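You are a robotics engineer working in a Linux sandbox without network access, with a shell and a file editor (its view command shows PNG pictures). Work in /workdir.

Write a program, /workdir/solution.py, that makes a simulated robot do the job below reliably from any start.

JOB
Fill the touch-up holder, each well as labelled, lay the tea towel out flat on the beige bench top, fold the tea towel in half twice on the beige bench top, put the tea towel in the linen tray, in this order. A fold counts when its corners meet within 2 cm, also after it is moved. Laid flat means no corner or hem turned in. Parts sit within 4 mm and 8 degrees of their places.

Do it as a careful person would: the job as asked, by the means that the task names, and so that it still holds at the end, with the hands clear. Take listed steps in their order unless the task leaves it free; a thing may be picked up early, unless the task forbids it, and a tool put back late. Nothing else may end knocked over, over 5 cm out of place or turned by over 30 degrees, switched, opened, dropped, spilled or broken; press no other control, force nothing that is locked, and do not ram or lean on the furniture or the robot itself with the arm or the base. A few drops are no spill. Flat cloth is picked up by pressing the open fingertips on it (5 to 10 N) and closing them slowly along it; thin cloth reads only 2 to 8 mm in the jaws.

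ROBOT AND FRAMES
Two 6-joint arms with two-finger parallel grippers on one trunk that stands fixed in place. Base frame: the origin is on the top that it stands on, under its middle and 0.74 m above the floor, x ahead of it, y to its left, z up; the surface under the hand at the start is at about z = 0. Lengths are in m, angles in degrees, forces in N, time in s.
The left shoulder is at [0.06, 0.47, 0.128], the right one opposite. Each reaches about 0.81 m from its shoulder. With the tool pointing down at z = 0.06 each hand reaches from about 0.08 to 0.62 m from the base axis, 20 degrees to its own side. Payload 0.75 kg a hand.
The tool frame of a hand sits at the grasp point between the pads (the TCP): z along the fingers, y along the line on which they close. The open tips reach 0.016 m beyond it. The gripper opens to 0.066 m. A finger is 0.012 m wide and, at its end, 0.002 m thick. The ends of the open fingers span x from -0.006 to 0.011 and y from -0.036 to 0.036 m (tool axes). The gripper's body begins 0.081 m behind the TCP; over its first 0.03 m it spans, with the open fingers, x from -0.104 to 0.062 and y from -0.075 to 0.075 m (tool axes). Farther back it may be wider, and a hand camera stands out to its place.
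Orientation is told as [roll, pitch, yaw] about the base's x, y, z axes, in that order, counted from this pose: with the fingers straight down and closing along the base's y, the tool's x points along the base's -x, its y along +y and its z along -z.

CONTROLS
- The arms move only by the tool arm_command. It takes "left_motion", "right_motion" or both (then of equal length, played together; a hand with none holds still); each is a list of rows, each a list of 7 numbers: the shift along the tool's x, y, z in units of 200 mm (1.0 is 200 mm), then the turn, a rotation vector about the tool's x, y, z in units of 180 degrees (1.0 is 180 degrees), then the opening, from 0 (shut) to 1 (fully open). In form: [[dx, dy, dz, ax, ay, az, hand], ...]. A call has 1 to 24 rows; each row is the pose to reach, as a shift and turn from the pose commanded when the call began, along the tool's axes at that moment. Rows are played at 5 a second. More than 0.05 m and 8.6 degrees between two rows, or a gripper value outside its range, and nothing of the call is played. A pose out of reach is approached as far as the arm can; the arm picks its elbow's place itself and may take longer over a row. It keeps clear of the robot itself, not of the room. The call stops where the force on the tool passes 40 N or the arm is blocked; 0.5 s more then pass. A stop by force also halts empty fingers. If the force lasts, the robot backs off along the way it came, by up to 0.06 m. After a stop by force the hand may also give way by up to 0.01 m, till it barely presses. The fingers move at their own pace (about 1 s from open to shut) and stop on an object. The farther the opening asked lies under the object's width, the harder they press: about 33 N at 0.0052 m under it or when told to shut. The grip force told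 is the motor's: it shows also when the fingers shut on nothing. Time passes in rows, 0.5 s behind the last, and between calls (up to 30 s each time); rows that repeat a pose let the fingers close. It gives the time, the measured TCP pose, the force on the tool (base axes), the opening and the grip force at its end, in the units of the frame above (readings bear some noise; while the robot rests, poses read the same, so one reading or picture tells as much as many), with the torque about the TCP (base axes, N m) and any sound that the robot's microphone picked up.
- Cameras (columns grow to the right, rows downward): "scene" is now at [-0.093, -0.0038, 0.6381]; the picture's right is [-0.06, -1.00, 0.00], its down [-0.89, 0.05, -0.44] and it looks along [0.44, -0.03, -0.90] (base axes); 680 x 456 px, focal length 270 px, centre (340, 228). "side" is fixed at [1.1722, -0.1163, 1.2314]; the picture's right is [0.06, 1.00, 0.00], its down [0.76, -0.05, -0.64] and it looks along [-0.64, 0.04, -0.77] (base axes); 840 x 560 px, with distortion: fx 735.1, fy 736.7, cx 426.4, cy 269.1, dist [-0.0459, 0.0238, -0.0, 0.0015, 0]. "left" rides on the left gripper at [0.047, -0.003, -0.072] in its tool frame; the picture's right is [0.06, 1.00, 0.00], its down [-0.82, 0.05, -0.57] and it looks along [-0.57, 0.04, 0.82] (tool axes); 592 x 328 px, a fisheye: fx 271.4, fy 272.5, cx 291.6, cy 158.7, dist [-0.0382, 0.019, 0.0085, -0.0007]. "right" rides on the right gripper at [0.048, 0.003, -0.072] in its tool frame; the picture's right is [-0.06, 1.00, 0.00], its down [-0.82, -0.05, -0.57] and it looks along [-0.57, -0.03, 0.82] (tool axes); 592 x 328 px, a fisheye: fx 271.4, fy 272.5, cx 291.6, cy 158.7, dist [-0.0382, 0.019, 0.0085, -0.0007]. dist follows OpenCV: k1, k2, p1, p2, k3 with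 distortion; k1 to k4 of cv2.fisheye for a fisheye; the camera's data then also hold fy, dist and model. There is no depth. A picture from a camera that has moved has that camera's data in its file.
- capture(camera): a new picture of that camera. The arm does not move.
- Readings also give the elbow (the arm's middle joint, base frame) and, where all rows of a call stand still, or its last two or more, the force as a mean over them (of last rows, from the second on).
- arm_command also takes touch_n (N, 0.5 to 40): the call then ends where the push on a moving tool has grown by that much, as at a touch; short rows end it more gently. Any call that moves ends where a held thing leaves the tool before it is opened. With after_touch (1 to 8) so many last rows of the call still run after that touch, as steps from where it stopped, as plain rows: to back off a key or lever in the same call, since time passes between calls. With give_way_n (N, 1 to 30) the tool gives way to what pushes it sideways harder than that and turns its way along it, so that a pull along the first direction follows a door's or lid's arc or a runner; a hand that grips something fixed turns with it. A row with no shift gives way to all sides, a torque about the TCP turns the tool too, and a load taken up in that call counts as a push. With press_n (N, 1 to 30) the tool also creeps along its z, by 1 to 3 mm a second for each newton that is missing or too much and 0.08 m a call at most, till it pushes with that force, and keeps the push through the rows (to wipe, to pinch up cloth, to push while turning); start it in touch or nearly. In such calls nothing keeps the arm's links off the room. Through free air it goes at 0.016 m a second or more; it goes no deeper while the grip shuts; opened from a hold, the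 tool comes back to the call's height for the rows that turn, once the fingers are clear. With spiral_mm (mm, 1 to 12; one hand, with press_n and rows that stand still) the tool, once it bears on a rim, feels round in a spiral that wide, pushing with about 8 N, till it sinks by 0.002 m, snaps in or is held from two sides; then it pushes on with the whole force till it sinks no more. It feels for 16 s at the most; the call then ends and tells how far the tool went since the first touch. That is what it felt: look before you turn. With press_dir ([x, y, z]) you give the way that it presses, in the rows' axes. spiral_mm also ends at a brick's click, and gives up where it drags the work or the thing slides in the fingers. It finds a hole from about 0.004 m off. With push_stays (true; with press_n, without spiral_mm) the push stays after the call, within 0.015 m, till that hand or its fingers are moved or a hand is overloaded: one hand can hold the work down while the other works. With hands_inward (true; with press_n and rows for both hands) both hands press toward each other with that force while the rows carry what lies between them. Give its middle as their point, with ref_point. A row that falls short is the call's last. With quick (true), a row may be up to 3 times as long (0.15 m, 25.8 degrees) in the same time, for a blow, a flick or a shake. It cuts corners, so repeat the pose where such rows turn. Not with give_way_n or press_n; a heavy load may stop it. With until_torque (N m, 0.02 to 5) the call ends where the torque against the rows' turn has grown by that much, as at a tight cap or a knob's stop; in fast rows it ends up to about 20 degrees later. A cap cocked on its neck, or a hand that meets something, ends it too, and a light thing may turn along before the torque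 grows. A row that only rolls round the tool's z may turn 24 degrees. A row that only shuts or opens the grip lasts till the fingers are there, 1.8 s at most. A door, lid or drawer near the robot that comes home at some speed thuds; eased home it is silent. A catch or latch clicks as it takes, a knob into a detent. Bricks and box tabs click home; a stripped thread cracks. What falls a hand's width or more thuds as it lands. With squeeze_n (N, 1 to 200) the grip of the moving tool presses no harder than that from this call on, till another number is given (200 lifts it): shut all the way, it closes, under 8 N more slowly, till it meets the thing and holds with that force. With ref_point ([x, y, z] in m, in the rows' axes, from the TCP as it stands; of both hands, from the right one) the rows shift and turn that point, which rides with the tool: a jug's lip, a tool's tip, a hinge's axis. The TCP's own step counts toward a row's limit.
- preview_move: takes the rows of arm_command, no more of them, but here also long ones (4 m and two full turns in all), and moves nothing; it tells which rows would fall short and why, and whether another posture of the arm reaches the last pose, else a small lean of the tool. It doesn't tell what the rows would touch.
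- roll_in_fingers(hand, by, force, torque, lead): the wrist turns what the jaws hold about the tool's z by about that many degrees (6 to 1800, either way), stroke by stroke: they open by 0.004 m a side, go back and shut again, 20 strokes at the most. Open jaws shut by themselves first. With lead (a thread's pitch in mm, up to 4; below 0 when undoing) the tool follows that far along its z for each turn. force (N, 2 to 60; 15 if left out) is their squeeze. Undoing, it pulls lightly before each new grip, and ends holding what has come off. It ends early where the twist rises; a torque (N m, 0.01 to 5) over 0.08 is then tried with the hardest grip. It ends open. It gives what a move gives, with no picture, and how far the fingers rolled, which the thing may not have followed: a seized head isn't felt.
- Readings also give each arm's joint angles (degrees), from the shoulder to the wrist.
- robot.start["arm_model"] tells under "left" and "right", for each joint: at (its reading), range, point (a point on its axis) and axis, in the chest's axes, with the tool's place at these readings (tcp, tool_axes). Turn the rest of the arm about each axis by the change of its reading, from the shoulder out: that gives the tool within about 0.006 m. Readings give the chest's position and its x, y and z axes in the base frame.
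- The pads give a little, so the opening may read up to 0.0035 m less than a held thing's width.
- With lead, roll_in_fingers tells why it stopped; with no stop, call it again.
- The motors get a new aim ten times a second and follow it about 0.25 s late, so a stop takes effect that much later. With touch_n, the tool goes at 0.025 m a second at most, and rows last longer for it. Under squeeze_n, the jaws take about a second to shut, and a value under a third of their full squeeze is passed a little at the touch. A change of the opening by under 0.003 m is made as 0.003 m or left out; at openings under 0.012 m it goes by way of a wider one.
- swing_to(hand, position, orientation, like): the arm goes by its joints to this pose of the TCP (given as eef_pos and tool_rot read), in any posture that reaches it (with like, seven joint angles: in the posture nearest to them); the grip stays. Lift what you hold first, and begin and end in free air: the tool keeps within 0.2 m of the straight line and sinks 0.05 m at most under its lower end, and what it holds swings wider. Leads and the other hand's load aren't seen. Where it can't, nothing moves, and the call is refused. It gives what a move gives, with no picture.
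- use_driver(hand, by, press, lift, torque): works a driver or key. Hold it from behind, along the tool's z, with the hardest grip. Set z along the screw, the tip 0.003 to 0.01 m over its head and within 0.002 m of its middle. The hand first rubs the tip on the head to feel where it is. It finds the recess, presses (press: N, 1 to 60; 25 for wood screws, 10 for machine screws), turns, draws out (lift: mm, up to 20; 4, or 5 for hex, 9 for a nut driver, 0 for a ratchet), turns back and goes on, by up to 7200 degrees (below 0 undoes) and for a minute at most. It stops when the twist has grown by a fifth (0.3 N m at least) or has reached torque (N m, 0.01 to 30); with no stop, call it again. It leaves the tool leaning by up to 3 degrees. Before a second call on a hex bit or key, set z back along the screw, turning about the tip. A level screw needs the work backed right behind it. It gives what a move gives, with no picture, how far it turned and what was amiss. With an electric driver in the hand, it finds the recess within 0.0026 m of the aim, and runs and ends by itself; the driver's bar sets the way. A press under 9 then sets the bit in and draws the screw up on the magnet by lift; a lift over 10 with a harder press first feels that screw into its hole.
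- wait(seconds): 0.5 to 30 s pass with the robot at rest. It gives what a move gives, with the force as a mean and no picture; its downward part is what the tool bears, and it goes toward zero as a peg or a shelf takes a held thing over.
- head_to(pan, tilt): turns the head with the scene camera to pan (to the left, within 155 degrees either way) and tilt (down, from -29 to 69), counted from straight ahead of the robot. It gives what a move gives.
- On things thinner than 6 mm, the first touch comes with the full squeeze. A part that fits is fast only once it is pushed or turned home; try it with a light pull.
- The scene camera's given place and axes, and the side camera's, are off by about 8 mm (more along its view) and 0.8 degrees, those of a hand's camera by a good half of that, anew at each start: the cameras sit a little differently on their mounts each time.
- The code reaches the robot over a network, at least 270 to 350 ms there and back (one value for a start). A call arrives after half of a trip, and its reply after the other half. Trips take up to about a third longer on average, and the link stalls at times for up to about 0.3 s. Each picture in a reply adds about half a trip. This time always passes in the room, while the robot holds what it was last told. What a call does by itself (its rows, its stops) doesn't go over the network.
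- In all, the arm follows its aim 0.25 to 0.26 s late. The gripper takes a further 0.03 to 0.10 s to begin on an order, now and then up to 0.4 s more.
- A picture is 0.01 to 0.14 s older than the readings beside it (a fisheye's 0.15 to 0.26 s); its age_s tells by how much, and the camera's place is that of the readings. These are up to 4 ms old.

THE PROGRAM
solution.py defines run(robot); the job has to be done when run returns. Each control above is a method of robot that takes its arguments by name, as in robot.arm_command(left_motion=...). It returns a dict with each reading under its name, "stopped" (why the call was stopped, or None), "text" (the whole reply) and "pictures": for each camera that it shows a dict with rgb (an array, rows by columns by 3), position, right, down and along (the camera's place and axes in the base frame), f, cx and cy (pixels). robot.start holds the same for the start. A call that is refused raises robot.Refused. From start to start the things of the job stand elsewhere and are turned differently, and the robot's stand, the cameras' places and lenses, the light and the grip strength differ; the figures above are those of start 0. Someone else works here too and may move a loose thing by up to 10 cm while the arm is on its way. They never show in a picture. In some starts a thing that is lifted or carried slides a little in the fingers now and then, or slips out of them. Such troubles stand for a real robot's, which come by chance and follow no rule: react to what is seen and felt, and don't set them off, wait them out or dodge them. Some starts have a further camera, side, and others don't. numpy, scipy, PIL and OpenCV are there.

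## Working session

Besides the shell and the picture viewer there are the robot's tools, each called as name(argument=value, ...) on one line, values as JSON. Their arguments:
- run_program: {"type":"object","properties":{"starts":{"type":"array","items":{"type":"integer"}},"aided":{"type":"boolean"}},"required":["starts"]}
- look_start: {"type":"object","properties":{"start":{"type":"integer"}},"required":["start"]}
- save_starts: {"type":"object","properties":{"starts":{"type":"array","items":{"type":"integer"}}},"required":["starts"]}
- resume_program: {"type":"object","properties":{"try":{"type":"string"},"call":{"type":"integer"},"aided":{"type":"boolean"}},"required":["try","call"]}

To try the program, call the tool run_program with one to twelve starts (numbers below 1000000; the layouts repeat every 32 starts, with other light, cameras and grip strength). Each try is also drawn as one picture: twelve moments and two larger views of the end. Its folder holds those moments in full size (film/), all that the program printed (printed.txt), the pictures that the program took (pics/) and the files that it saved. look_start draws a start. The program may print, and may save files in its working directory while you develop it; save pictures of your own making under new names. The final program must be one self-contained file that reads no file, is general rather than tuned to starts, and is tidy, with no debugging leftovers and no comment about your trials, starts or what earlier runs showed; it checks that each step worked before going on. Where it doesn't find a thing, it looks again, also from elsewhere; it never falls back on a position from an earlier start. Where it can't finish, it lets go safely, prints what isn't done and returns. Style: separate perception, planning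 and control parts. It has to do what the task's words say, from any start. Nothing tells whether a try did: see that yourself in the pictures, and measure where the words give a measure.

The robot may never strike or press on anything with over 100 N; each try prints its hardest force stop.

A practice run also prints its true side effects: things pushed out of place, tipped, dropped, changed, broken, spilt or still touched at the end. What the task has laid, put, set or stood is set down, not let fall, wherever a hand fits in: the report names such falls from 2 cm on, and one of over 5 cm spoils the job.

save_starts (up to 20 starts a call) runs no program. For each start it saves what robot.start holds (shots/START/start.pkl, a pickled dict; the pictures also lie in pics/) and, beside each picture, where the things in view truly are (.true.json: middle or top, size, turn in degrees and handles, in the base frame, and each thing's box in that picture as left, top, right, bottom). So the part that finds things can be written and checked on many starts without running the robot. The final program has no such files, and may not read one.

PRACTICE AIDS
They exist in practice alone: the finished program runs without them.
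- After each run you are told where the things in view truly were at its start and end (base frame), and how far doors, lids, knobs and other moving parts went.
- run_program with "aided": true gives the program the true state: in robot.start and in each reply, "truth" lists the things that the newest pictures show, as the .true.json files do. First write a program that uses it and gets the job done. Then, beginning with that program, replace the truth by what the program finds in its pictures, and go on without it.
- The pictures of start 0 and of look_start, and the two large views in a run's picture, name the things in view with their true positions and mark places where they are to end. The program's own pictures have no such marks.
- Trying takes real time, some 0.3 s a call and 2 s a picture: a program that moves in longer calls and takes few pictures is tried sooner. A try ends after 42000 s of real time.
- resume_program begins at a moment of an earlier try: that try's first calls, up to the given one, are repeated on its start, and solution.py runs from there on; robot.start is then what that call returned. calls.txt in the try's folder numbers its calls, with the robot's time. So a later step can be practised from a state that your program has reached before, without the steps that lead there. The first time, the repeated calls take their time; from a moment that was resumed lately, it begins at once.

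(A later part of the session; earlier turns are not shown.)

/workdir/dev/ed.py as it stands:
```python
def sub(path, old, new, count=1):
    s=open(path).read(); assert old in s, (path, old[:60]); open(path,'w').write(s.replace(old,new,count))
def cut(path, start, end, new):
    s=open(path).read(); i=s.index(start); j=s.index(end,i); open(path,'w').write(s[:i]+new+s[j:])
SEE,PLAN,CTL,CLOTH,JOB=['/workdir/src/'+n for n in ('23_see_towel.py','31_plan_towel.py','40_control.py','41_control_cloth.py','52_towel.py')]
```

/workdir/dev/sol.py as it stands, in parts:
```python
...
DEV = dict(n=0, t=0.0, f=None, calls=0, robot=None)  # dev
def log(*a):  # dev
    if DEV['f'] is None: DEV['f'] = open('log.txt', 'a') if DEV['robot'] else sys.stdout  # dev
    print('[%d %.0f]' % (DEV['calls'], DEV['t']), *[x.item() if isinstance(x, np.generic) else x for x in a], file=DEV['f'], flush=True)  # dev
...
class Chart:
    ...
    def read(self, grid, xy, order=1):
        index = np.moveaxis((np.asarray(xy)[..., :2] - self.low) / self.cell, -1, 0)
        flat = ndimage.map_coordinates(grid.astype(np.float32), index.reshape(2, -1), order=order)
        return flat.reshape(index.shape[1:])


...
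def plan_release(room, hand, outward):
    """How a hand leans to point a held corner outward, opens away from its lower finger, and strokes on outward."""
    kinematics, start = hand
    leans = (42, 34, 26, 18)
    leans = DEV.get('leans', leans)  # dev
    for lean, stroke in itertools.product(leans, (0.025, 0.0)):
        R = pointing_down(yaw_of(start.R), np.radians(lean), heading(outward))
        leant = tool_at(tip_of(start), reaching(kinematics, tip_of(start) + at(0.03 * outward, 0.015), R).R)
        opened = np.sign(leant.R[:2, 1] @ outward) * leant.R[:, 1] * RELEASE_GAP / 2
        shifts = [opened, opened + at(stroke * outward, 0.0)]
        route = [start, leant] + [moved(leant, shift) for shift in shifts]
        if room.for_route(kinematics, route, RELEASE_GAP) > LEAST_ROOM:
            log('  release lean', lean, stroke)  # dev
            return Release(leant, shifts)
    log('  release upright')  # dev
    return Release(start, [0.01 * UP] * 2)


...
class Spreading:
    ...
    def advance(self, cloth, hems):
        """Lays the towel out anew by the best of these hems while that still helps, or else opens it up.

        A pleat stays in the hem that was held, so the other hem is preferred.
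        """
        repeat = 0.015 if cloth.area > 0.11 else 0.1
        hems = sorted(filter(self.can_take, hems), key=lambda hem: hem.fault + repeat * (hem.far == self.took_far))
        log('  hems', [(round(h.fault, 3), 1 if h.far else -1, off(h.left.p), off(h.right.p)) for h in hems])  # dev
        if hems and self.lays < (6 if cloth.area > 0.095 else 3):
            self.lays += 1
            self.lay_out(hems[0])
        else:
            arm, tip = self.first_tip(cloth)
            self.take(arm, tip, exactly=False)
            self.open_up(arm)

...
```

View /workdir/tmp/a.png

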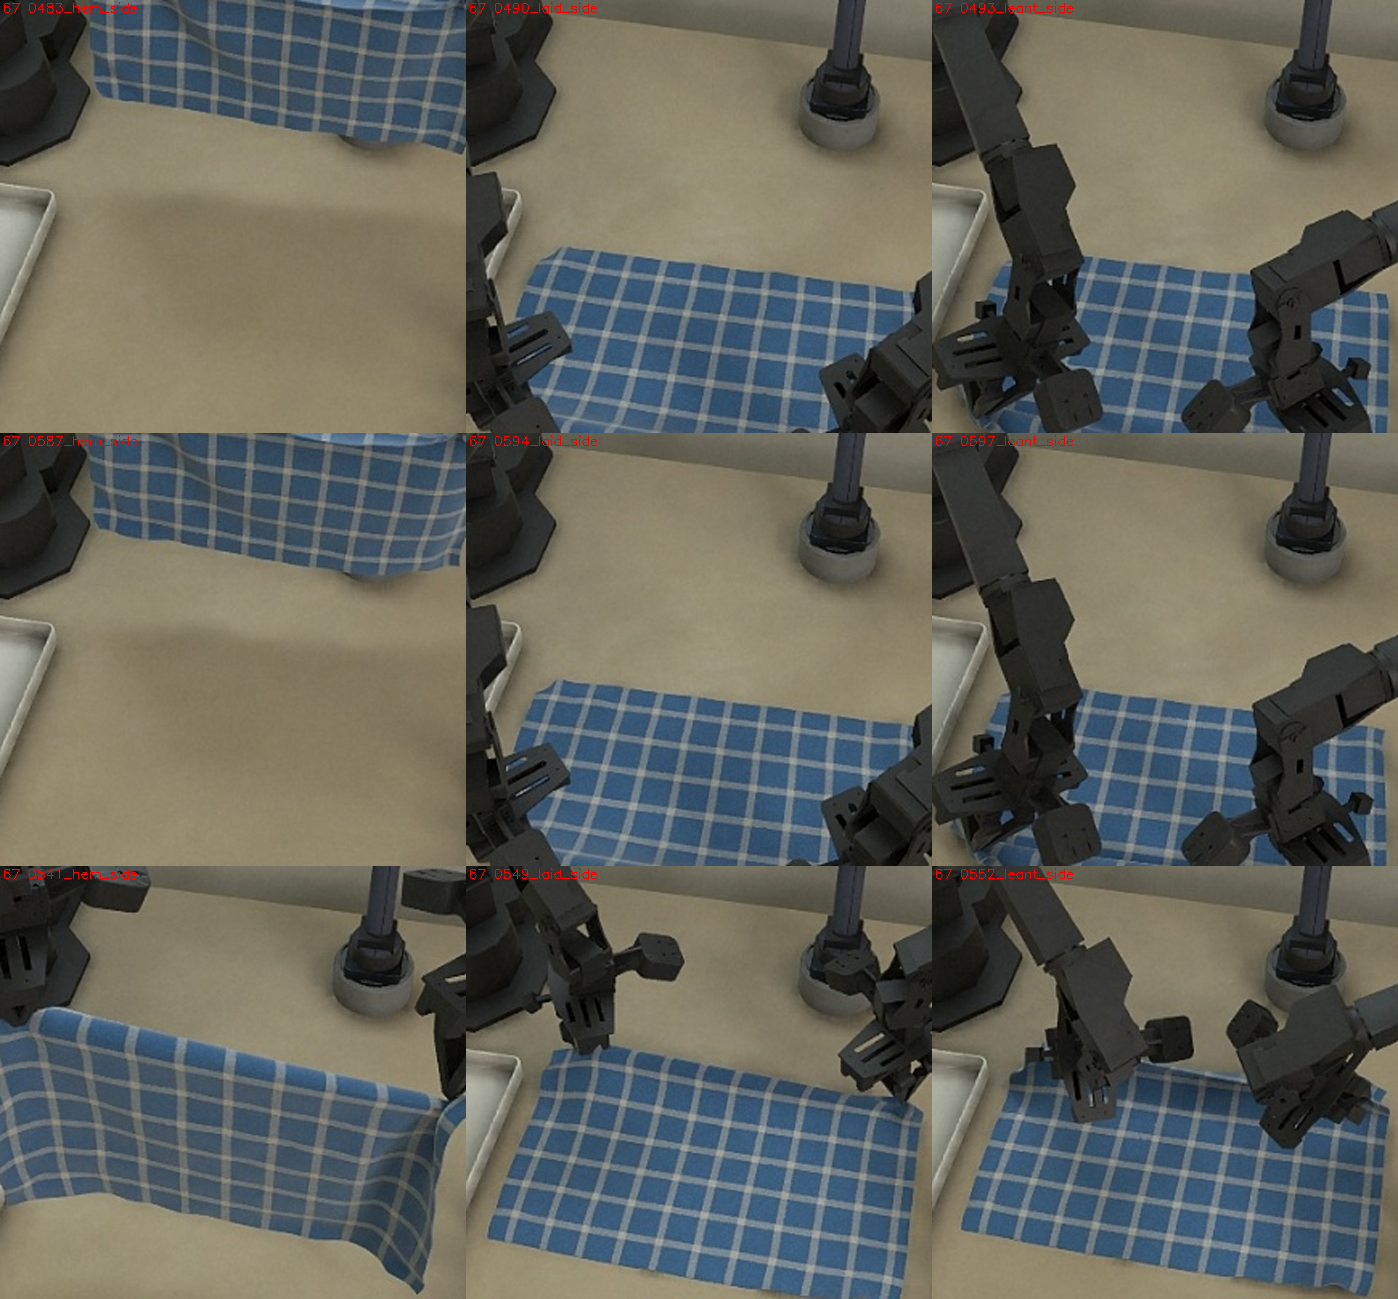

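```bash
cd /workdir; cat src/00_head.py src/40_control.py src/50_setup.py; cat exp/x6.py exp/cap.py build.py; ls exp
```

```text
"""Fill the touch-up holder, lay the tea towel flat, fold it twice and put it in the linen tray.

The file has five parts: geometry, perception, planning, control and the job itself.
Lengths are in metres and angles in radians unless a name or a call says degrees.
"""
import contextlib
import copy
import functools
import itertools
import re
from collections import defaultdict, namedtuple

import cv2
import numpy as np
from scipy import ndimage
from scipy.optimize import least_squares
from scipy.spatial import cKDTree
from scipy.spatial.transform import Rotation
import os, pickle, sys, time  # dev
np.set_printoptions(suppress=True, precision=4, linewidth=200, legacy='1.25')  # dev
DEV = dict(n=0, t=0.0, f=None, calls=0, robot=None)  # dev
def log(*a):  # dev
    if DEV['f'] is None: DEV['f'] = open('log.txt', 'a') if DEV['robot'] else sys.stdout  # dev
    print('[%d %.0f]' % (DEV['calls'], DEV['t']), *[x.item() if isinstance(x, np.generic) else x for x in a], file=DEV['f'], flush=True)  # dev
def dump(name, obj):  # dev
    if DEV['robot']: pickle.dump(obj, open('d%04d_%s.pkl' % (DEV['calls'], name), 'wb'))  # dev
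def show(name, rgb):  # dev
    if DEV['robot']: cv2.imwrite('v%04d_%s.jpg' % (DEV['calls'], name), np.ascontiguousarray(rgb[..., ::-1]))  # dev
def show_edges(name, view):  # dev
    im = np.where(view.blocked[..., None] > 0, view.rgb // 2 + np.uint8([40, 0, 0]), view.rgb).astype(np.uint8)  # dev
    im = cv2.resize(im, None, fx=2, fy=2, interpolation=cv2.INTER_CUBIC)  # dev
    for (u, v), ok in zip(*DEV['edges']): cv2.circle(im, (int((u * 2 + .5) * 8), int((v * 2 + .5) * 8)), 8, (0, 255, 0) if ok else (255, 0, 0), -1, shift=3)  # dev
    show(name, im); return im  # dev
def view_state(v): return {k: (tuple(x) if isinstance(x, Pose) else x) for k, x in vars(v).items() if k != 'colour'}  # dev


# ======================================================================================
# Control: moving the arms and taking pictures
# ======================================================================================

ROW_TIME = 0.2
MAX_ROWS = 24
MAX_STEP = 0.045
MAX_TURN = np.radians(8.0)


class Trouble(Exception):
    """A step could not be done."""


class Arm:
    """One arm's latest readings and the pose that it was last told to take."""

    def __init__(self, side, reply):
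        self.side = side
        self.kinematics = Kinematics(side)
        self.note(reply)
        self.command, self.command_known = self.read, False
        self.told_gap = min(self.gap, FULL_GAP)
        self.mount = None

    def note(self, reply):
        def reading(name):
            return np.array(reply[self.side + "_" + name], float)

        R = Rotation.from_euler("xyz", reading("tool_rot"), degrees=True).as_matrix() @ FINGERS_DOWN
        self.read = Pose(reading("eef_pos"), R)
        self.angles = reading("joint angles")
        self.joints = self.kinematics.from_readings(self.angles)
        self.gap = float(reading("finger_gap"))
        self.force, self.torque = reading("contact_force"), reading("ft_torque")

    @property
    def pose(self):
        """Where the tool truly is."""
        return self.kinematics.true_pose(self.read, self.joints)

    @property
    def aim(self):
        """Where the tool would truly be if it followed its command exactly."""
        return self.kinematics.true_pose(self.command, self.kinematics.inverse(self.command))

    @property
    def tip(self):
        return tip_of(self.pose)

    @property
    def down(self):
        """The way down in the axes of the next call's rows."""
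        return (-UP @ self.command.R).tolist()

    def parts(self):
        return arm_parts(self.kinematics, self.joints + self.kinematics.joint_errors, self.gap)

    def rows(self, poses, gaps):
        steps = [relative(self.command, pose) for pose in poses]
        return [[*(step.p / 0.2).tolist(), *(Rotation.from_matrix(step.R).as_rotvec() / np.pi).tolist(),
                 float(np.clip(gap / FULL_GAP, 0, 1))] for step, gap in zip(steps, gaps)]


def timed(routes, speed):
    """Poses, one a row, along routes of equally many corners that are to be travelled together."""
    def rows_needed(a, b):
        return max(length(b.p - a.p) / min(speed * ROW_TIME, MAX_STEP), length(turn_between(a.R, b.R)) / MAX_TURN)

    needs = np.max([[rows_needed(a, b) for a, b in zip(route, route[1:])] for route in routes], axis=0)
    reached = np.append(0.0, np.cumsum(needs + 1e-6))
    count = int(np.ceil(reached[-1]))
    places = np.interp(np.arange(1, count + 1) / count * reached[-1], reached, np.arange(len(reached)))
    legs = np.minimum(places.astype(int), len(needs) - 1)
    return [[blend(route[leg], route[leg + 1], place - leg) for leg, place in zip(legs, places)] for route in routes]


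def shortfall_in(reply):
    """The most by which a row of a call was out of reach; nil if none was."""
    notes = [str(value) for key, value in reply.items() if "out of reach" in key]
    return max([1e-4 * len(notes), *map(float, re.findall(r"short by ([\d.]+) m", " ".join(notes)))])


class Rig:
    """The robot's controls, in true poses."""

    def __init__(self, robot):
        self.robot = robot
        self.left, self.right = self.arms = [Arm(side, robot.start) for side in ("left", "right")]
        self.head_mount = Pose(np.zeros(3), np.eye(3))
        self.bench_colours = defaultdict(list)
        DEV['robot'] = robot; DEV['rig'] = self  # dev

    def call(self, control, **arguments):
        DEV['calls'] += 1  # dev
        try:
            reply = getattr(self.robot, control)(**arguments)
        except self.robot.Refused as refusal:
            log('   REFUSED', control, refusal)  # dev
            raise Trouble(f"the robot refused a call: {refusal}") from None
        if "left_eef_pos" in reply:
            for arm in self.arms:
                arm.note(reply)
        DEV['t'] = reply.get('t', DEV['t']); DEV['reply'] = reply  # dev
        if reply.get('truth'): DEV.setdefault('truth', {}).update({t['name']: t for t in reply['truth']})  # dev
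        if reply['stopped']: log('   stopped:', reply['stopped'])  # dev
        return reply

    def play(self, tracks, gaps, **options):
        """Plays each arm's poses (as read) with its openings; returns why it stopped early, if it did."""
        tracks = {arm: [arm.kinematics.within_reach(pose) for pose in poses] for arm, poses in tracks.items()}
        count = len(next(iter(tracks.values())))
        size = int(np.ceil(count / np.ceil(count / MAX_ROWS)))
        for first in range(0, count, size):
            part = slice(first, first + size)
            motions = {arm.side + "_motion": arm.rows(poses[part], gaps[arm][part]) for arm, poses in tracks.items()}
            reply = self.call("arm_command", **motions, **options)
            short = shortfall_in(reply)
            stopped = reply["stopped"] or ("out of reach" if short > 0.012 else None)
            if short: log('   SHORT', [v for k, v in reply.items() if 'out of reach' in k])  # dev
            for arm, poses in tracks.items():
                arm.command, arm.told_gap = poses[part][-1], gaps[arm][part][-1]
                arm.command_known &= not short
                if stopped or "press_n" in options:
                    arm.command, arm.command_known = arm.read, False
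            if stopped:
                return stopped
        return None

    def travel(self, routes, speed=0.22, gap=None, rest=0, **options):
        """Takes each arm through its true poses; rest rows at the end stand still."""
        tracks = timed([[arm.command] + [arm.kinematics.read_pose(pose) for pose in route]
                        for arm, route in routes.items()], speed)
        tracks = {arm: track + track[-1:] * rest for arm, track in zip(routes, tracks)}
        gaps = {arm: [arm.told_gap if gap is None else gap] * len(track) for arm, track in tracks.items()}
        return self.play(tracks, gaps, **options)

    def move(self, arm, *route, **options):
        return self.travel({arm: route}, **options)

    def shift(self, arm, offset, **options):
        """Moves the command by an offset in base axes."""
        aim = arm.aim
        return self.move(arm, Pose(aim.p + offset, aim.R), **options)

    def home_in(self, arm, goal, **options):
        """Moves so that the tool itself comes to the goal, if it trails its command as it does now."""
        aim, pose = arm.aim, arm.pose
        return self.move(arm, Pose(goal.p + aim.p - pose.p, aim.R @ pose.R.T @ goal.R), **options)

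    def grip(self, arms, gap, rows=1, **options):
        """Takes the fingers to a gap, evenly over some rows."""
        gaps = {arm: np.linspace(min(arm.gap, FULL_GAP), gap, rows + 1)[1:] for arm in arms}
        return self.play({arm: [arm.command] * rows for arm in arms}, gaps, **options)

    def swing(self, arm, pose):
        """Goes to a nearby pose by the joints and with the elbow up, which also makes the command known again."""
        read = arm.kinematics.within_reach(arm.kinematics.read_pose(pose))
        like = arm.angles if arm.joints[2] > 0.3 else arm.kinematics.to_readings(arm.kinematics.inverse(read))
        orientation = Rotation.from_matrix(read.R @ FINGERS_DOWN).as_euler("xyz", degrees=True)
        stopped = self.call("swing_to", hand=arm.side, position=read.p.tolist(), orientation=orientation.tolist(),
                            like=like.tolist())["stopped"]
        arm.command, arm.command_known = (arm.read, False) if stopped else (read, True)
        return stopped

    def regain_command(self, arm):
        if not arm.command_known:
            with contextlib.suppress(Trouble):
                self.swing(arm, arm.aim)

    def capture(self, camera):
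        return View(self.call("capture", camera=camera)["pictures"][camera])

    def _balanced(self, view, camera, bare_bench):
        """Sets a view's colours by the bench in it if that lies bare, or else by the camera's earlier pictures."""
        earlier = self.bench_colours[camera]
        bench = bench_colour_in(view) if bare_bench or not earlier else None
        if bench is None:
            bench = np.median(earlier or [BENCH_COLOUR], axis=0)
        else:
            earlier.append(bench)
        balance(view, bench)
        DEV['view'] = view  # dev
        return view

    def glance(self, arm, bare_bench):
        """A picture from an arm's hand camera, with its own fingers marked as in the way."""
        view = self.capture(arm.side)
        view.pose = compose(arm.pose, arm.mount or relative(arm.read, view.given))
        block(view, [placed(arm.pose, part) for part in finger_parts(arm.gap)], margin=4)
        return self._balanced(view, arm.side, bare_bench)

    def look(self, arm, bare_bench=True):
        """The same with the other arm marked too."""
        view = self.glance(arm, bare_bench)
        block(view, self.other(arm).parts())
        return view

    def overview(self, bare_bench=True):
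        """A picture from the head camera, with the arms marked as in the way."""
        view = self.capture("scene")
        view.pose = compose(view.given, self.head_mount)
        block(view, self.left.parts() + self.right.parts())
        return self._balanced(view, "scene", bare_bench)

    def other(self, arm):
        return self.right if arm is self.left else self.left


# ======================================================================================
# The job: getting the cameras and the arms to agree
# ======================================================================================

HEAD_TILT_DEGREES = 62.0


def park(rig, *arms):
    """Raises the hands and takes them to the sides, out of the head camera's way."""
    def route(arm):
        start = raised(arm.aim, max(arm.aim.p[2], SAFE_HEIGHT + 0.01))
        return [start] + arc(arm.kinematics, start, parking_pose(arm.kinematics))

    rig.travel({arm: route(arm) for arm in arms})
    for arm in arms:
        rig.regain_command(arm)


def measure_mount(rig, arm):
    view = rig.capture(arm.side)
    arm.mount = find_camera_mount(view, relative(arm.read, view.given), arm.gap)
    return arm.mount is not None


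def calibrate(rig, holder):
    """Learns the errors of both arms from pictures of the holder; returns the holder's pose."""
    sightings = []
    for arm in rig.arms:
        poses = calibration_poses(arm.kinematics, at(holder.p, HOLDER_TOP), 7)
        for y in (0.2, 0.3, 0.1):
            rig.move(arm, Pose(np.array([0.28, -y * arm.kinematics.mirror, SAFE_HEIGHT]), pointing_down(0.0)),
                     gap=FULL_GAP)
            if measure_mount(rig, arm):
                break
        else:
            raise Trouble(f"the {arm.side} camera does not show the fingertips")
        mount = arm.mount
        for pose in poses:
            rig.move(arm, pose, rest=1)
            view = rig.look(arm)
            yaws = heading(holder.R[:, 0]) + np.radians(np.arange(-9, 10, 3))
            rough, score = search_holder(view, holder.p, 0.08, yaws, 0.003)
            log('sighting', arm.side, arm.pose.p, (rough.p - holder.p) * 1000, score)  # dev
            camera = camera_against_holder(view, rough, [0.01] * 3 + [0.05] * 3, (7, 5, 3, 2, 1.5))
            show_edges('cal', view)  # dev
            if camera is not None:
                sightings.append(Sighting(arm.kinematics, arm.read, arm.joints, mount, camera))
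                holder, solved = solve_calibration(sightings, holder)
                for each in rig.arms:
                    if each.kinematics in solved:
                        each.kinematics.joint_errors, each.mount = solved[each.kinematics]
        log(arm.side, 'joint errors', np.degrees(arm.kinematics.joint_errors), 'mount', arm.mount.p, 'holder', holder.p, np.degrees(heading(holder.R[:, 0])))  # dev
        park(rig, arm)
    return holder


def line_up_head(rig, view, seen, holder):
    """Corrects the head camera's pose so that it sees the holder where the hands found it."""
    camera = camera_against_holder(view, seen, [0.004, 0.004, 0.012] + [0.012] * 3, (2, 1.5, 1))
    if camera is not None:
        view.pose = compose(holder, camera)
        rig.head_mount = relative(view.given, view.pose)


def find_holder(rig):
    """A picture of the head camera that shows the holder, and the holder's pose in it."""
    for pan in (0.0, 12.0, -8.0):
        rig.call("head_to", pan=pan, tilt=HEAD_TILT_DEGREES)
        view = rig.overview()
        holder = holder_in_overview(view)
        if holder is not None:
            return view, holder
    raise Trouble("the holder was not found")


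def set_up(rig):
    """Calibrates on the holder, anew if that is moved meanwhile; returns its pose and the bench's edges."""
    for arm in rig.arms:
        rig.regain_command(arm)
    park(rig, *rig.arms)
    _, before = find_holder(rig)
    for _ in range(3):
        holder = calibrate(rig, before)
        view, after = find_holder(rig)
        if length(after.p - before.p) < 0.004 and length(turn_between(after.R, before.R)) < 0.03:
            line_up_head(rig, view, after, holder)
            return holder, find_bench(view)
        before = after
    raise Trouble("the holder does not stay in its place")
exec(open('/workdir/exp/r1.py').read())
import glob,traceback
def run(robot):
    try:
        rig,job=resume(robot,glob.glob('/workdir/runs/089_start57/*cal.pkl')[0],1)
        for k in range(4):
            job.hands.clear_away() if k else None
            cloth=job.watch.survey()
            if job.folds==2:
                job.folding.inspect_packet(cloth.slab(),False); break
            job.step(cloth)
    except Exception: log('CRASH',traceback.format_exc())
DEV.update(cap=1050)
_run=run
def run(robot):
    try: _run(robot)
    except Exception:
        import traceback; log('CRASH',traceback.format_exc()); raise
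import sys,glob,re
mode=sys.argv[1] if len(sys.argv)>1 else 'dev'
txt=''.join(open(f).read() for f in sorted(glob.glob('/workdir/src/*.py')))
if mode=='release':
    txt=''.join(l for l in txt.splitlines(True) if not l.rstrip().endswith('# dev'))
    open('/workdir/solution.py','w').write(txt)
else:
    open('/workdir/dev/sol.py','w').write(txt)
    if mode!='lib':
        if len(sys.argv)>2: txt+='\n\n'+open(sys.argv[2]).read()
        open('/workdir/solution.py','w').write(txt)
compile(txt,'solution.py','exec')
print('built',mode,len(txt.splitlines()),'lines')
cap.py
catch1.py
common.py
drop.py
e1.py
e10.py
e11.py
e12.py
e13.py
e14.py
e15.py
e16.py
e17.py
e18.py
e19.py
e2.py
e20.py
e21.py
e22.py
e23.py
e24.py
e25.py
e26.py
e27.py
e28.py
e29.py
e3.py
e30.py
e31.py
e32.py
e33.py
e34.py
e35.py
e36.py
e37.py
e38.py
e4.py
e5.py
e6.py
e7.py
e8.py
e9.py
f2.py
f3.py
fr.py
g1.py
h1.py
pv.py
r1.py
r2.py
resume.py
s1.py
strokelib.py
tw.py
tw2.py
tw3.py
tw4.py
tw5.py
tw6.py
tw7.py
tw8.py
tw9.py
var.py
x1.py
x2.py
x3.py
x3r.py
x4.py
x5.py
x5lib.py
x6.py
x7.py
x7lib.py
x8.py
```

```bash
cd /workdir; cat src/23_see_towel.py
```

```text
# ======================================================================================
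# Perception: the towel and the tray
# ======================================================================================

TOWEL_SIZE = np.array([0.435, 0.295])
PLAID_PITCH = 0.040
TRAY_HALF = np.array([0.1485, 0.1185])
TRAY_HEIGHT = 0.030
TRAY_FLOOR = 0.004
SHARP_CORNER, BLUNT_CORNER = np.radians([100, 120])
CORNER_SHARES = ((1, 1), (-1, 1), (-1, -1), (1, -1))

Tip = namedtuple("Tip", "p inward angle")


class Slab(namedtuple("Slab", "centre along size shortfall")):
    """The rectangle round a piece of cloth; shortfall is the farthest that the cloth stays inside its border."""

    def place(self, along, across):
        """The point at these shares, from -1 to 1, of the half length and the half width."""
        return self.centre + (along * self.size[0] * self.along + across * self.size[1] * left_of(self.along)) / 2

    def corners(self):
        return np.array([self.place(*shares) for shares in CORNER_SHARES])

    def facing(self, way):
        """The same slab with its long axis pointing to the side of a direction."""
        return self._replace(along=self.along * np.copysign(1.0, self.along @ way))

    def pose(self):
        return flat_pose(self.centre, heading(self.along))


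class Cloth:
    """The towel in a view, drawn on a level plane as if seen from straight above."""

    def __init__(self, view, chart, z=0.003):
        self.chart = chart
        colours, self.seen = chart.draw(view, view.colour, z)
        self.colours = colours * self.seen[..., None]
        blue, _ = blue_tint(self.colours)
        near_blue = ndimage.distance_transform_edt(blue < 0.04) * chart.cell < 0.008
        labels, _ = ndimage.label(ndimage.binary_opening((blue > -0.07) & near_blue & self.seen))
        blue_areas = np.bincount(labels[(blue > 0.04) & (labels > 0)], minlength=labels.max() + 1) * chart.cell ** 2
        self.mask = ndimage.binary_fill_holes(blue_areas[labels] > max(0.0006, 0.15 * blue_areas.max()))
        self.points = chart.places[self.mask]
        self.area = len(self.points) * chart.cell ** 2
        DEV['cloth'] = self  # dev

    def tip_near(self, place, outward, reach=0.05):
        """The point of cloth that sticks out most near a place, or None if there is no cloth."""
        radius = 0.035
        points = self.points[length(self.points - place) < reach + radius]
        if (length(points - place) < reach).sum() < 20:
            return None
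        for _ in range(4):
            near = points[length(points - place) < reach]
            ahead = near @ outward
            tip = near[ahead > ahead.max() - 0.001].mean(axis=0)
            behind = points[length(points - tip) < radius]
            outward = unit(tip - behind.mean(axis=0))
        return Tip(tip, -outward, 2 * len(behind) * (self.chart.cell / radius) ** 2)

    def corner_near(self, place, inward):
        """A corner by the sharp edge of its blue, with its angle just behind the tip; None if there is no cloth."""
        cell, depth = self.chart.cell, 0.01
        bridged = ndimage.distance_transform_edt(blue_tint(self.colours)[0] < 0.04) * cell < 0.006
        tight = self.mask & ndimage.binary_fill_holes(ndimage.distance_transform_edt(bridged) * cell > 0.0055)
        points = self.chart.places[tight & (length(self.chart.places - place) < 0.08)]
        if len(points) < 200:
            return None
        behind = points @ inward - (points @ inward).min()
        angle = 2 * np.arctan((behind < depth).sum() * (cell / depth) ** 2)
        return Tip(points[behind < 0.0015].mean(axis=0), inward, angle)

    def tips(self):
        """The corners of the outline."""
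        cells = int(0.03 / self.chart.cell)
        disc = (length(np.stack(np.indices((2 * cells + 1,) * 2), axis=-1) - cells) <= cells).astype(np.float32)
        hidden_cloth = ~self.seen & (ndimage.distance_transform_edt(~self.mask) * self.chart.cell < 0.011)
        share = cv2.filter2D((self.mask | hidden_cloth).astype(np.float32), -1, disc / disc.sum())
        share[~self.mask] = 1.0
        tips = []
        for place in self.chart.places[(share == ndimage.minimum_filter(share, 2 * cells + 1)) & (share < 0.42)]:
            around = self.points[length(self.points - place) < 0.03].mean(axis=0)
            tip = self.tip_near(place, unit(place - around), 0.02)
            if tip and all(length(tip.p - other.p) > 0.02 for other in tips):
                tips.append(tip)
        return tips

    def distance_to(self, places):
        """How far places are from the cloth; nil where they are hidden."""
        return self.chart.read(ndimage.distance_transform_edt(self.seen & ~self.mask) * self.chart.cell, places)

    def reach(self, place, way, inward):
        """How far the cloth goes on along a way from a place on its hem; None if its end is hidden."""
        steps = np.arange(0.06, 0.17, self.chart.cell)
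        lines = place + np.arange(0.0, 0.04, 0.005)[:, None, None] * inward + steps[:, None] * way
        covered, seen = (self.chart.read(layer, lines) > 0.5 for layer in (self.mask, self.seen))
        _, ends = np.nonzero(covered[:, :-2] & ~covered[:, 1:-1] & seen[:, 2:])
        return np.median(steps[ends]) if len(ends) > 2 else None

    def slab(self):
        centre, size, degrees = cv2.minAreaRect(self.points.astype(np.float32))
        along = direction(np.radians(degrees + 90 * (size[1] > size[0])))
        slab = Slab(np.array(centre), along, np.sort(size)[::-1], 0.0)
        corners = slab.corners()
        border = np.linspace(corners, np.roll(corners, 1, axis=0), 40)
        return slab._replace(shortfall=self.distance_to(border).max())

    def redness(self):
        """Where the plaid's white lines are."""
        return self.colours[..., 0] / np.maximum(self.colours[..., 2], 1.0)

    def weave_along(self, way, region):
        """The share of the pattern in a region of the chart that comes from lines about along a direction."""
        inner = region & ndimage.binary_erosion(self.mask, iterations=int(0.004 / self.chart.cell))
        if inner.sum() * self.chart.cell ** 2 < 0.004:
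            return 0.0
        places, values = self.chart.places[inner], self.redness[inner] - self.redness[inner].mean()

        def share(slant):
            across = places @ left_of(direction(heading(way) + slant))
            rows = ((across - across.min()) / 0.003).astype(int)
            return (np.bincount(rows, values) ** 2 / np.maximum(np.bincount(rows), 1)).sum() / (values @ values)

        return max(map(share, np.radians(np.arange(-8, 9, 2))))

    def white_line(self, place, inward, depths):
        """A point abreast of a place and the direction of the plaid's nearest white line that runs inward; or None."""
        offsets = np.arange(-PLAID_PITCH / 2, PLAID_PITCH / 2, 0.00025)
        inner = ndimage.binary_erosion(self.mask & self.seen, iterations=int(0.003 / self.chart.cell))
        best = (0.12, None)
        for slant in np.radians(np.arange(-8, 9)):
            way = direction(heading(inward) + slant)
            places = place + offsets[:, None, None] * left_of(way) + np.arange(*depths, 0.002)[:, None] * way
            valid = self.chart.read(inner, places) > 0.99
            count = valid.sum(axis=1)
            profile = (self.chart.read(self.redness, places) * valid).sum(axis=1) / np.maximum(count, 1)
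            if (count > 8).mean() > 0.5:
                rise = ndimage.gaussian_filter1d(np.where(count > 8, profile - np.median(profile[count > 8]), 0.0), 8)
                if rise.max() > best[0]:
                    best = (rise.max(), (place + offsets[rise.argmax()] * left_of(way), way))
        return best[1]

    def line_at_hem(self, place, inward):
        """Where the plaid's white line that runs inward from near a place meets the hem; None if none shows."""
        found = self.white_line(place, inward, (0.008, 0.07))
        if found is None:
            return None
        line = found[0] + np.arange(-0.03, 0.03, 0.0005)[:, None] * found[1]
        covered = self.chart.read(self.mask, line) > 0.5
        return line[covered.argmax()] if covered.any() and not covered[0] else None


Hem = namedtuple("Hem", "fault left right far")


def hem_between(left, right, middle, fault=0.0):
    """A long hem; it is a far one if it lies beyond the cloth's middle."""
    blunt = sum(abs(tip.angle - SHARP_CORNER) for tip in (left, right))
    fault += 0.5 * max(TOWEL_SIZE[0] - length(left.p - right.p), 0.0) + 0.02 * blunt
    return Hem(fault, left, right, (middle - right.p) @ left_of(left.p - right.p) > 0)


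def long_hems(cloth):
    """The pairs of tips that look like the ends of a long hem which lies uppermost."""
    hems = []
    for left, right in itertools.combinations(sorted(cloth.tips(), key=lambda tip: -tip.p[1]), 2):
        span, hem = length(left.p - right.p), unit(left.p - right.p)
        if 0.34 < span < TOWEL_SIZE[0] + 0.025 and hem[1] > 0.45 and cloth.area > 0.052:
            inside = (cloth.chart.places - right.p) @ left_of(hem)
            inside *= np.sign(inside[cloth.mask].mean())
            outside = (inside[cloth.mask] < -0.025).mean()
            midway = np.abs((cloth.chart.places - right.p) @ hem - span / 2) < 0.25 * span
            weave = cloth.weave_along(hem, midway & (inside > 0.005) & (inside < 0.06))
            log('   hem? span %.3f outside %.2f weave %.2f' % (span, outside, weave), off(left.p), off(right.p))  # dev
            if outside < 0.36 and weave > 0.13 and inside[cloth.mask].max() > 0.175:
                hems.append(hem_between(left, right, cloth.points.mean(axis=0), -0.3 * min(weave, 0.35)))
    return hems


def lies_flat(tips):
    """Whether these four corners are sharp and as far apart as the towel is long and wide."""
    places = np.array([tip.p for tip in tips])
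    short = np.tile(TOWEL_SIZE, 2) - length(places - np.roll(places, -1, axis=0))
    log('  short', (short * 1000).round(), 'angles', np.degrees([c.angle for c in tips]).round())  # dev
    return (np.abs(short) < [0.026, 0.020] * 2).all() and max(tip.angle for tip in tips) < BLUNT_CORNER


class Drape:
    """The towel in a level view, as it hangs under a point."""

    def __init__(self, view, top):
        self.eye, self.top = view.pose.p, top
        rays = view.rays(np.stack(np.indices(view.blocked.shape)[::-1], axis=-1))
        toward = np.abs(wrap(heading(rays.T).T - heading(top - self.eye))) < 0.7
        blue, violet = blue_tint(ndimage.gaussian_filter(view.colour, (1, 1, 0)))
        blue[~toward | (view.blocked > 0)] = -1.0
        cyan = (blue > 0.03) & (violet < 0.51)
        mask = (blue > -0.015) & (ndimage.distance_transform_edt(~cyan) < 28)
        labels, _ = ndimage.label(ndimage.distance_transform_edt(~mask) < 7)
        sizes = np.bincount(labels[cyan], minlength=labels.max() + 1)
        body = sizes[labels] >= max(sizes.max(), 300)
        by_finger = ndimage.binary_dilation(view.blocked, iterations=3) & (rays[..., 2] > 0.05)
        cut_off = np.isin(labels, labels[by_finger & (ndimage.distance_transform_edt(~body) < 100)])
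        mask &= body | (cut_off & (sizes[labels] > 4))
        self.rays = rays[mask]
        im = np.where(view.blocked[..., None] > 0, view.rgb // 2, view.rgb).astype(np.uint8); im[mask ^ ndimage.binary_erosion(mask)] = (255, 0, 0)  # dev
        for c in view.project(corners()): cv2.circle(im, (int(np.clip(c[0], -99, 999)), int(np.clip(c[1], -99, 999))), 3, (255, 0, 255), 1)  # dev
        show('drape', im); dump('drape', dict(view=view_state(view), top=top, truth=corners())); self.im = im; self.view = view  # dev

    def height(self):
        """The height of its lowest point, if that is straight under the top."""
        return self.eye[2] + length((self.top - self.eye)[:2]) * (self.rays[:, 2] / length(self.rays[:, :2])).min()

    def fan(self, axes):
        """For each ray to the cloth: how far the plane through it and the first axis is raised, and its slope in it."""
        aside, ahead, up = (self.rays @ axes).T
        return np.arctan2(up, ahead), aside / np.hypot(up, ahead)


Dangle = namedtuple("Dangle", "tip middle doubt")


def lowest_corner(first, second):
    """The hanging towel's lowest tip and its middle a bite further up, from two drapes seen side by side.

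    Its doubt is how far the two disagree on the tip's height.
    """
    def middle_slope(rises, slopes, rise):
        rise, lowest = max(rise, rises.min() + 0.01), slopes[rises.argmin()]
        cut = slopes[(np.abs(rises - rise) < 0.015) & (np.abs(slopes - lowest) < 0.05 + 1.5 * (rise - rises.min()))]
        return (cut.min() + cut.max()) / 2 if len(cut) else lowest

    def point_at(rise):
        a, b = (middle_slope(*fan, rise) for fan in fans)
        return first.eye + axes @ [a, np.cos(rise), np.sin(rise)] * length(base) / max(a - b, 0.01)

    base, toward = second.eye - first.eye, first.top - first.eye
    ahead = unit(np.cross(UP, base) * (np.cross(UP, base) @ toward))
    axes = np.column_stack([unit(base), ahead, unit(UP - unit(base) * unit(base)[2])])
    fans = first.fan(axes), second.fan(axes)
    lowest, doubted = sorted(rises.min() for rises, _ in fans)
    tip = point_at(lowest)
    distance = np.clip((tip - first.eye) @ ahead, 0.12, 0.32)
    middle = point_at(lowest + 0.023 / distance)
    slant = (middle - tip)[:2]
    return Dangle(tip, tip + at(unit(slant) * min(length(slant), 0.025), 0.023), (doubted - lowest) * distance)


def tray_parts(tray):
    sides = np.array([-1, 1])
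    return [placed(tray, box(TRAY_HALF[0] * sides, TRAY_HALF[1] * sides, (0.0, TRAY_HEIGHT)))]


def search_tray(view, bench, centre, reach, yaws, cell):
    """The tray's pose within reach of a place, by its pale inside and its bright rim, and how well they show."""
    stamp = Chart.around((0, 0), 0.21, cell)
    chart = Chart.around(centre, reach + 0.21, cell)
    colours, seen = chart.draw(view, view.colour, TRAY_HEIGHT)
    blue, _ = blue_tint(colours)
    light = np.log(colours.sum(axis=-1) + 30)
    over_bench = view.on_level(view.project(at(chart.places, TRAY_HEIGHT)), 0.0)[..., 0] < bench[0] - 0.01
    seen = ndimage.binary_erosion(seen, iterations=3) & (blue < 0.0)
    pale = np.clip((blue + 0.105) / 0.02, -1, 1) * (seen & over_bench)
    bright = np.clip((light - ndimage.gaussian_filter(light, 0.004 / cell)) / 0.04, -1, 1) * seen
    best = (-np.inf, None)
    for yaw in yaws:
        out = (np.abs(stamp.places @ about_z(yaw)[:2, :2]) - TRAY_HALF).max(axis=-1)
        zones = [(pale, (out < -0.004) & (out > -0.04), 0.25), (pale, (out > 0.004) & (out < 0.035), -0.25),
                 (bright, np.abs(out) <= max(cell / 2, 0.001), 0.5)]
        score = sum(weight * cv2.matchTemplate(feature.astype(np.float32), (zone / zone.sum()).astype(np.float32),
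                                               cv2.TM_CCORR) for feature, zone, weight in zones)
        index = np.unravel_index(score.argmax(), score.shape)
        if score[index] > best[0]:
            best = (score[index], flat_pose(chart.low + cell * np.array(index) - stamp.low, yaw))
    return best[1], best[0]


def find_tray(view, bench, centre=(0.38, -0.46), reach=0.2):
    """The tray's pose, with its long side about along x, or None."""
    rough, _ = search_tray(view, bench, centre, reach, np.radians(np.arange(-24, 25, 4)), 0.004)
    yaws = heading(rough.R[:, 0]) + np.radians(np.arange(-3, 3.1, 1))
    tray, score = search_tray(view, bench, rough.p, 0.016, yaws, 0.002)
    log('  tray', tray.p, '%.1f %.2f' % (np.degrees(heading(tray.R[:, 0])), score))  # dev
    return tray if score > 0.25 else None
def draw_cloth(cloth, tips=(), slab=None, marks=(), size=360):  # dev
    im = np.clip(cloth.colours, 0, 255).astype(np.uint8).copy(); im[cloth.mask ^ ndimage.binary_erosion(cloth.mask)] = (255, 0, 0)  # dev
    P = lambda p: tuple(int(round(x)) for x in ((np.asarray(p)[:2] - cloth.chart.low) / cloth.chart.cell)[::-1])  # dev
    for t in tips: cv2.line(im, P(t.p), P(t.p + 0.03 * t.inward), (0, 255, 0), 1)  # dev
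    if slab is not None: cv2.polylines(im, [np.array([P(c) for c in slab.corners()])], True, (255, 255, 0), 1)  # dev
    for m in marks: cv2.circle(im, P(m), 3, (255, 0, 255), 1)  # dev
    return im[::-1, ::-1]  # dev
```

```bash
cd /workdir; cat exp/r1.py; cd dev; python3 - <<'E'
from ed import *
import re
s=open(JOB).read()
s=re.sub(r"        DEV\['n'\] \+= 1; DEV\['leans'\].*\n","        log('RELEASE', 42)  # dev\n",s); open(JOB,'w').write(s)
sub(PLAN,"""    leans = (42, 34, 26, 18)
    leans = DEV.get('leans', leans)  # dev
    for lean, stroke in itertools.product(leans, (0.025, 0.0)):""","""    for lean, stroke in itertools.product((42, 34, 26, 18), (0.025, 0.0)):""")
sub(JOB,"self.lays < (6 if cloth.area > 0.095 else 3)","self.lays < np.interp(cloth.area, (0.094, 0.096, 0.12), (3, 6, 9))")
E
cd ..; grep -h "head size" runs/098_start6[57]/log.txt | cut -c1-90; grep -n "DEV\|log(\|show(\|dump(\|tell(\|side_shot" src/*.py | grep -v "# dev$"; awk 'length>120 && !/# dev$/ {print FILENAME": "FNR": "length}' src/*.py; grep -h CLING runs/098*/log.txt | sed 's/.*CLING//' | sort | uniq -c | sort -rn | head
```

```text
exec(open('/workdir/exp/resume.py').read())
def resume(robot,cal,folds=0):
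    rig=Rig(robot); holder,bench=load_cal(rig,cal); save_cal(rig,holder,bench)
    for a in rig.arms: a.told_gap=FULL_GAP if a.gap>0.02 else 0.0; rig.regain_command(a)
    rig.overview()
    stock=Stock([a.kinematics for a in rig.arms],holder,bench); stock.seated=set(KINDS)
    job=TowelJob(rig,stock); job.folds=folds
    return rig,job
[230 366]   head size [249. 168.] shortfall 86 area 0.029 [ 0.3742 -0.0731] lane -0.088
[290 486]   head size [398. 296.] shortfall 152 area 0.064 [ 0.2044 -0.0582] lane -0.088
[340 574]   head size [416. 289.] shortfall 120 area 0.084 [ 0.3956 -0.0868] lane -0.088
[390 677]   head size [417. 286.] shortfall 136 area 0.077 [ 0.1823 -0.0744] lane -0.088
[438 764]   head size [434. 282.] shortfall 15 area 0.116 [ 0.4037 -0.0728] lane -0.088
[494 877]   head size [432. 298.] shortfall 42 area 0.125 [ 0.2738 -0.0757] lane -0.088
[547 980]   head size [438. 300.] shortfall 42 area 0.126 [ 0.394 -0.079] lane -0.088
[608 1100]   head size [436. 294.] shortfall 41 area 0.120 [ 0.4051 -0.0897] lane -0.088
[680 1244]   head size [448. 265.] shortfall 102 area 0.069 [ 0.2726 -0.0572] lane -0.088
[733 1354]   head size [473. 262.] shortfall 105 area 0.073 [ 0.2645 -0.0704] lane -0.088
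[251 428]   head size [208. 192.] shortfall 70 area 0.027 [ 0.4299 -0.0802] lane -0.095
[352 632]   head size [484. 218.] shortfall 107 area 0.071 [ 0.2802 -0.0891] lane -0.095
[398 728]   head size [448. 304.] shortfall 32 area 0.129 [ 0.3941 -0.1117] lane -0.096
[452 848]   head size [440. 304.] shortfall 44 area 0.127 [ 0.2814 -0.0746] lane -0.095
[501 945]   head size [443. 304.] shortfall 26 area 0.131 [ 0.3986 -0.0968] lane -0.095
[560 1080]   head size [445. 305.] shortfall 53 area 0.126 [ 0.271 -0.118] lane -0.096
[605 1168]   head size [443. 303.] shortfall 32 area 0.130 [ 0.4001 -0.0997] lane -0.095
[663 1299]   head size [446. 304.] shortfall 45 area 0.126 [ 0.276 -0.111] lane -0.095
src/20_see_base.py:89:    light = np.log((colours.sum(axis=-1) + 1) / np.sum(colour))
src/20_see_base.py:90:    off = (light - np.clip(light, np.log(darkest), np.log(brightest))) / 0.12
src/20_see_base.py:207:    shade = np.log(cv2.GaussianBlur(view.rgb.astype(np.float32).mean(axis=2), (0, 0), 0.8) + 10)
src/23_see_towel.py:266:    light = np.log(colours.sum(axis=-1) + 30)
src/41_control_cloth.py: 204: 123
src/51_fill.py: 345: 122
     61  [0.0, 0.0]
```

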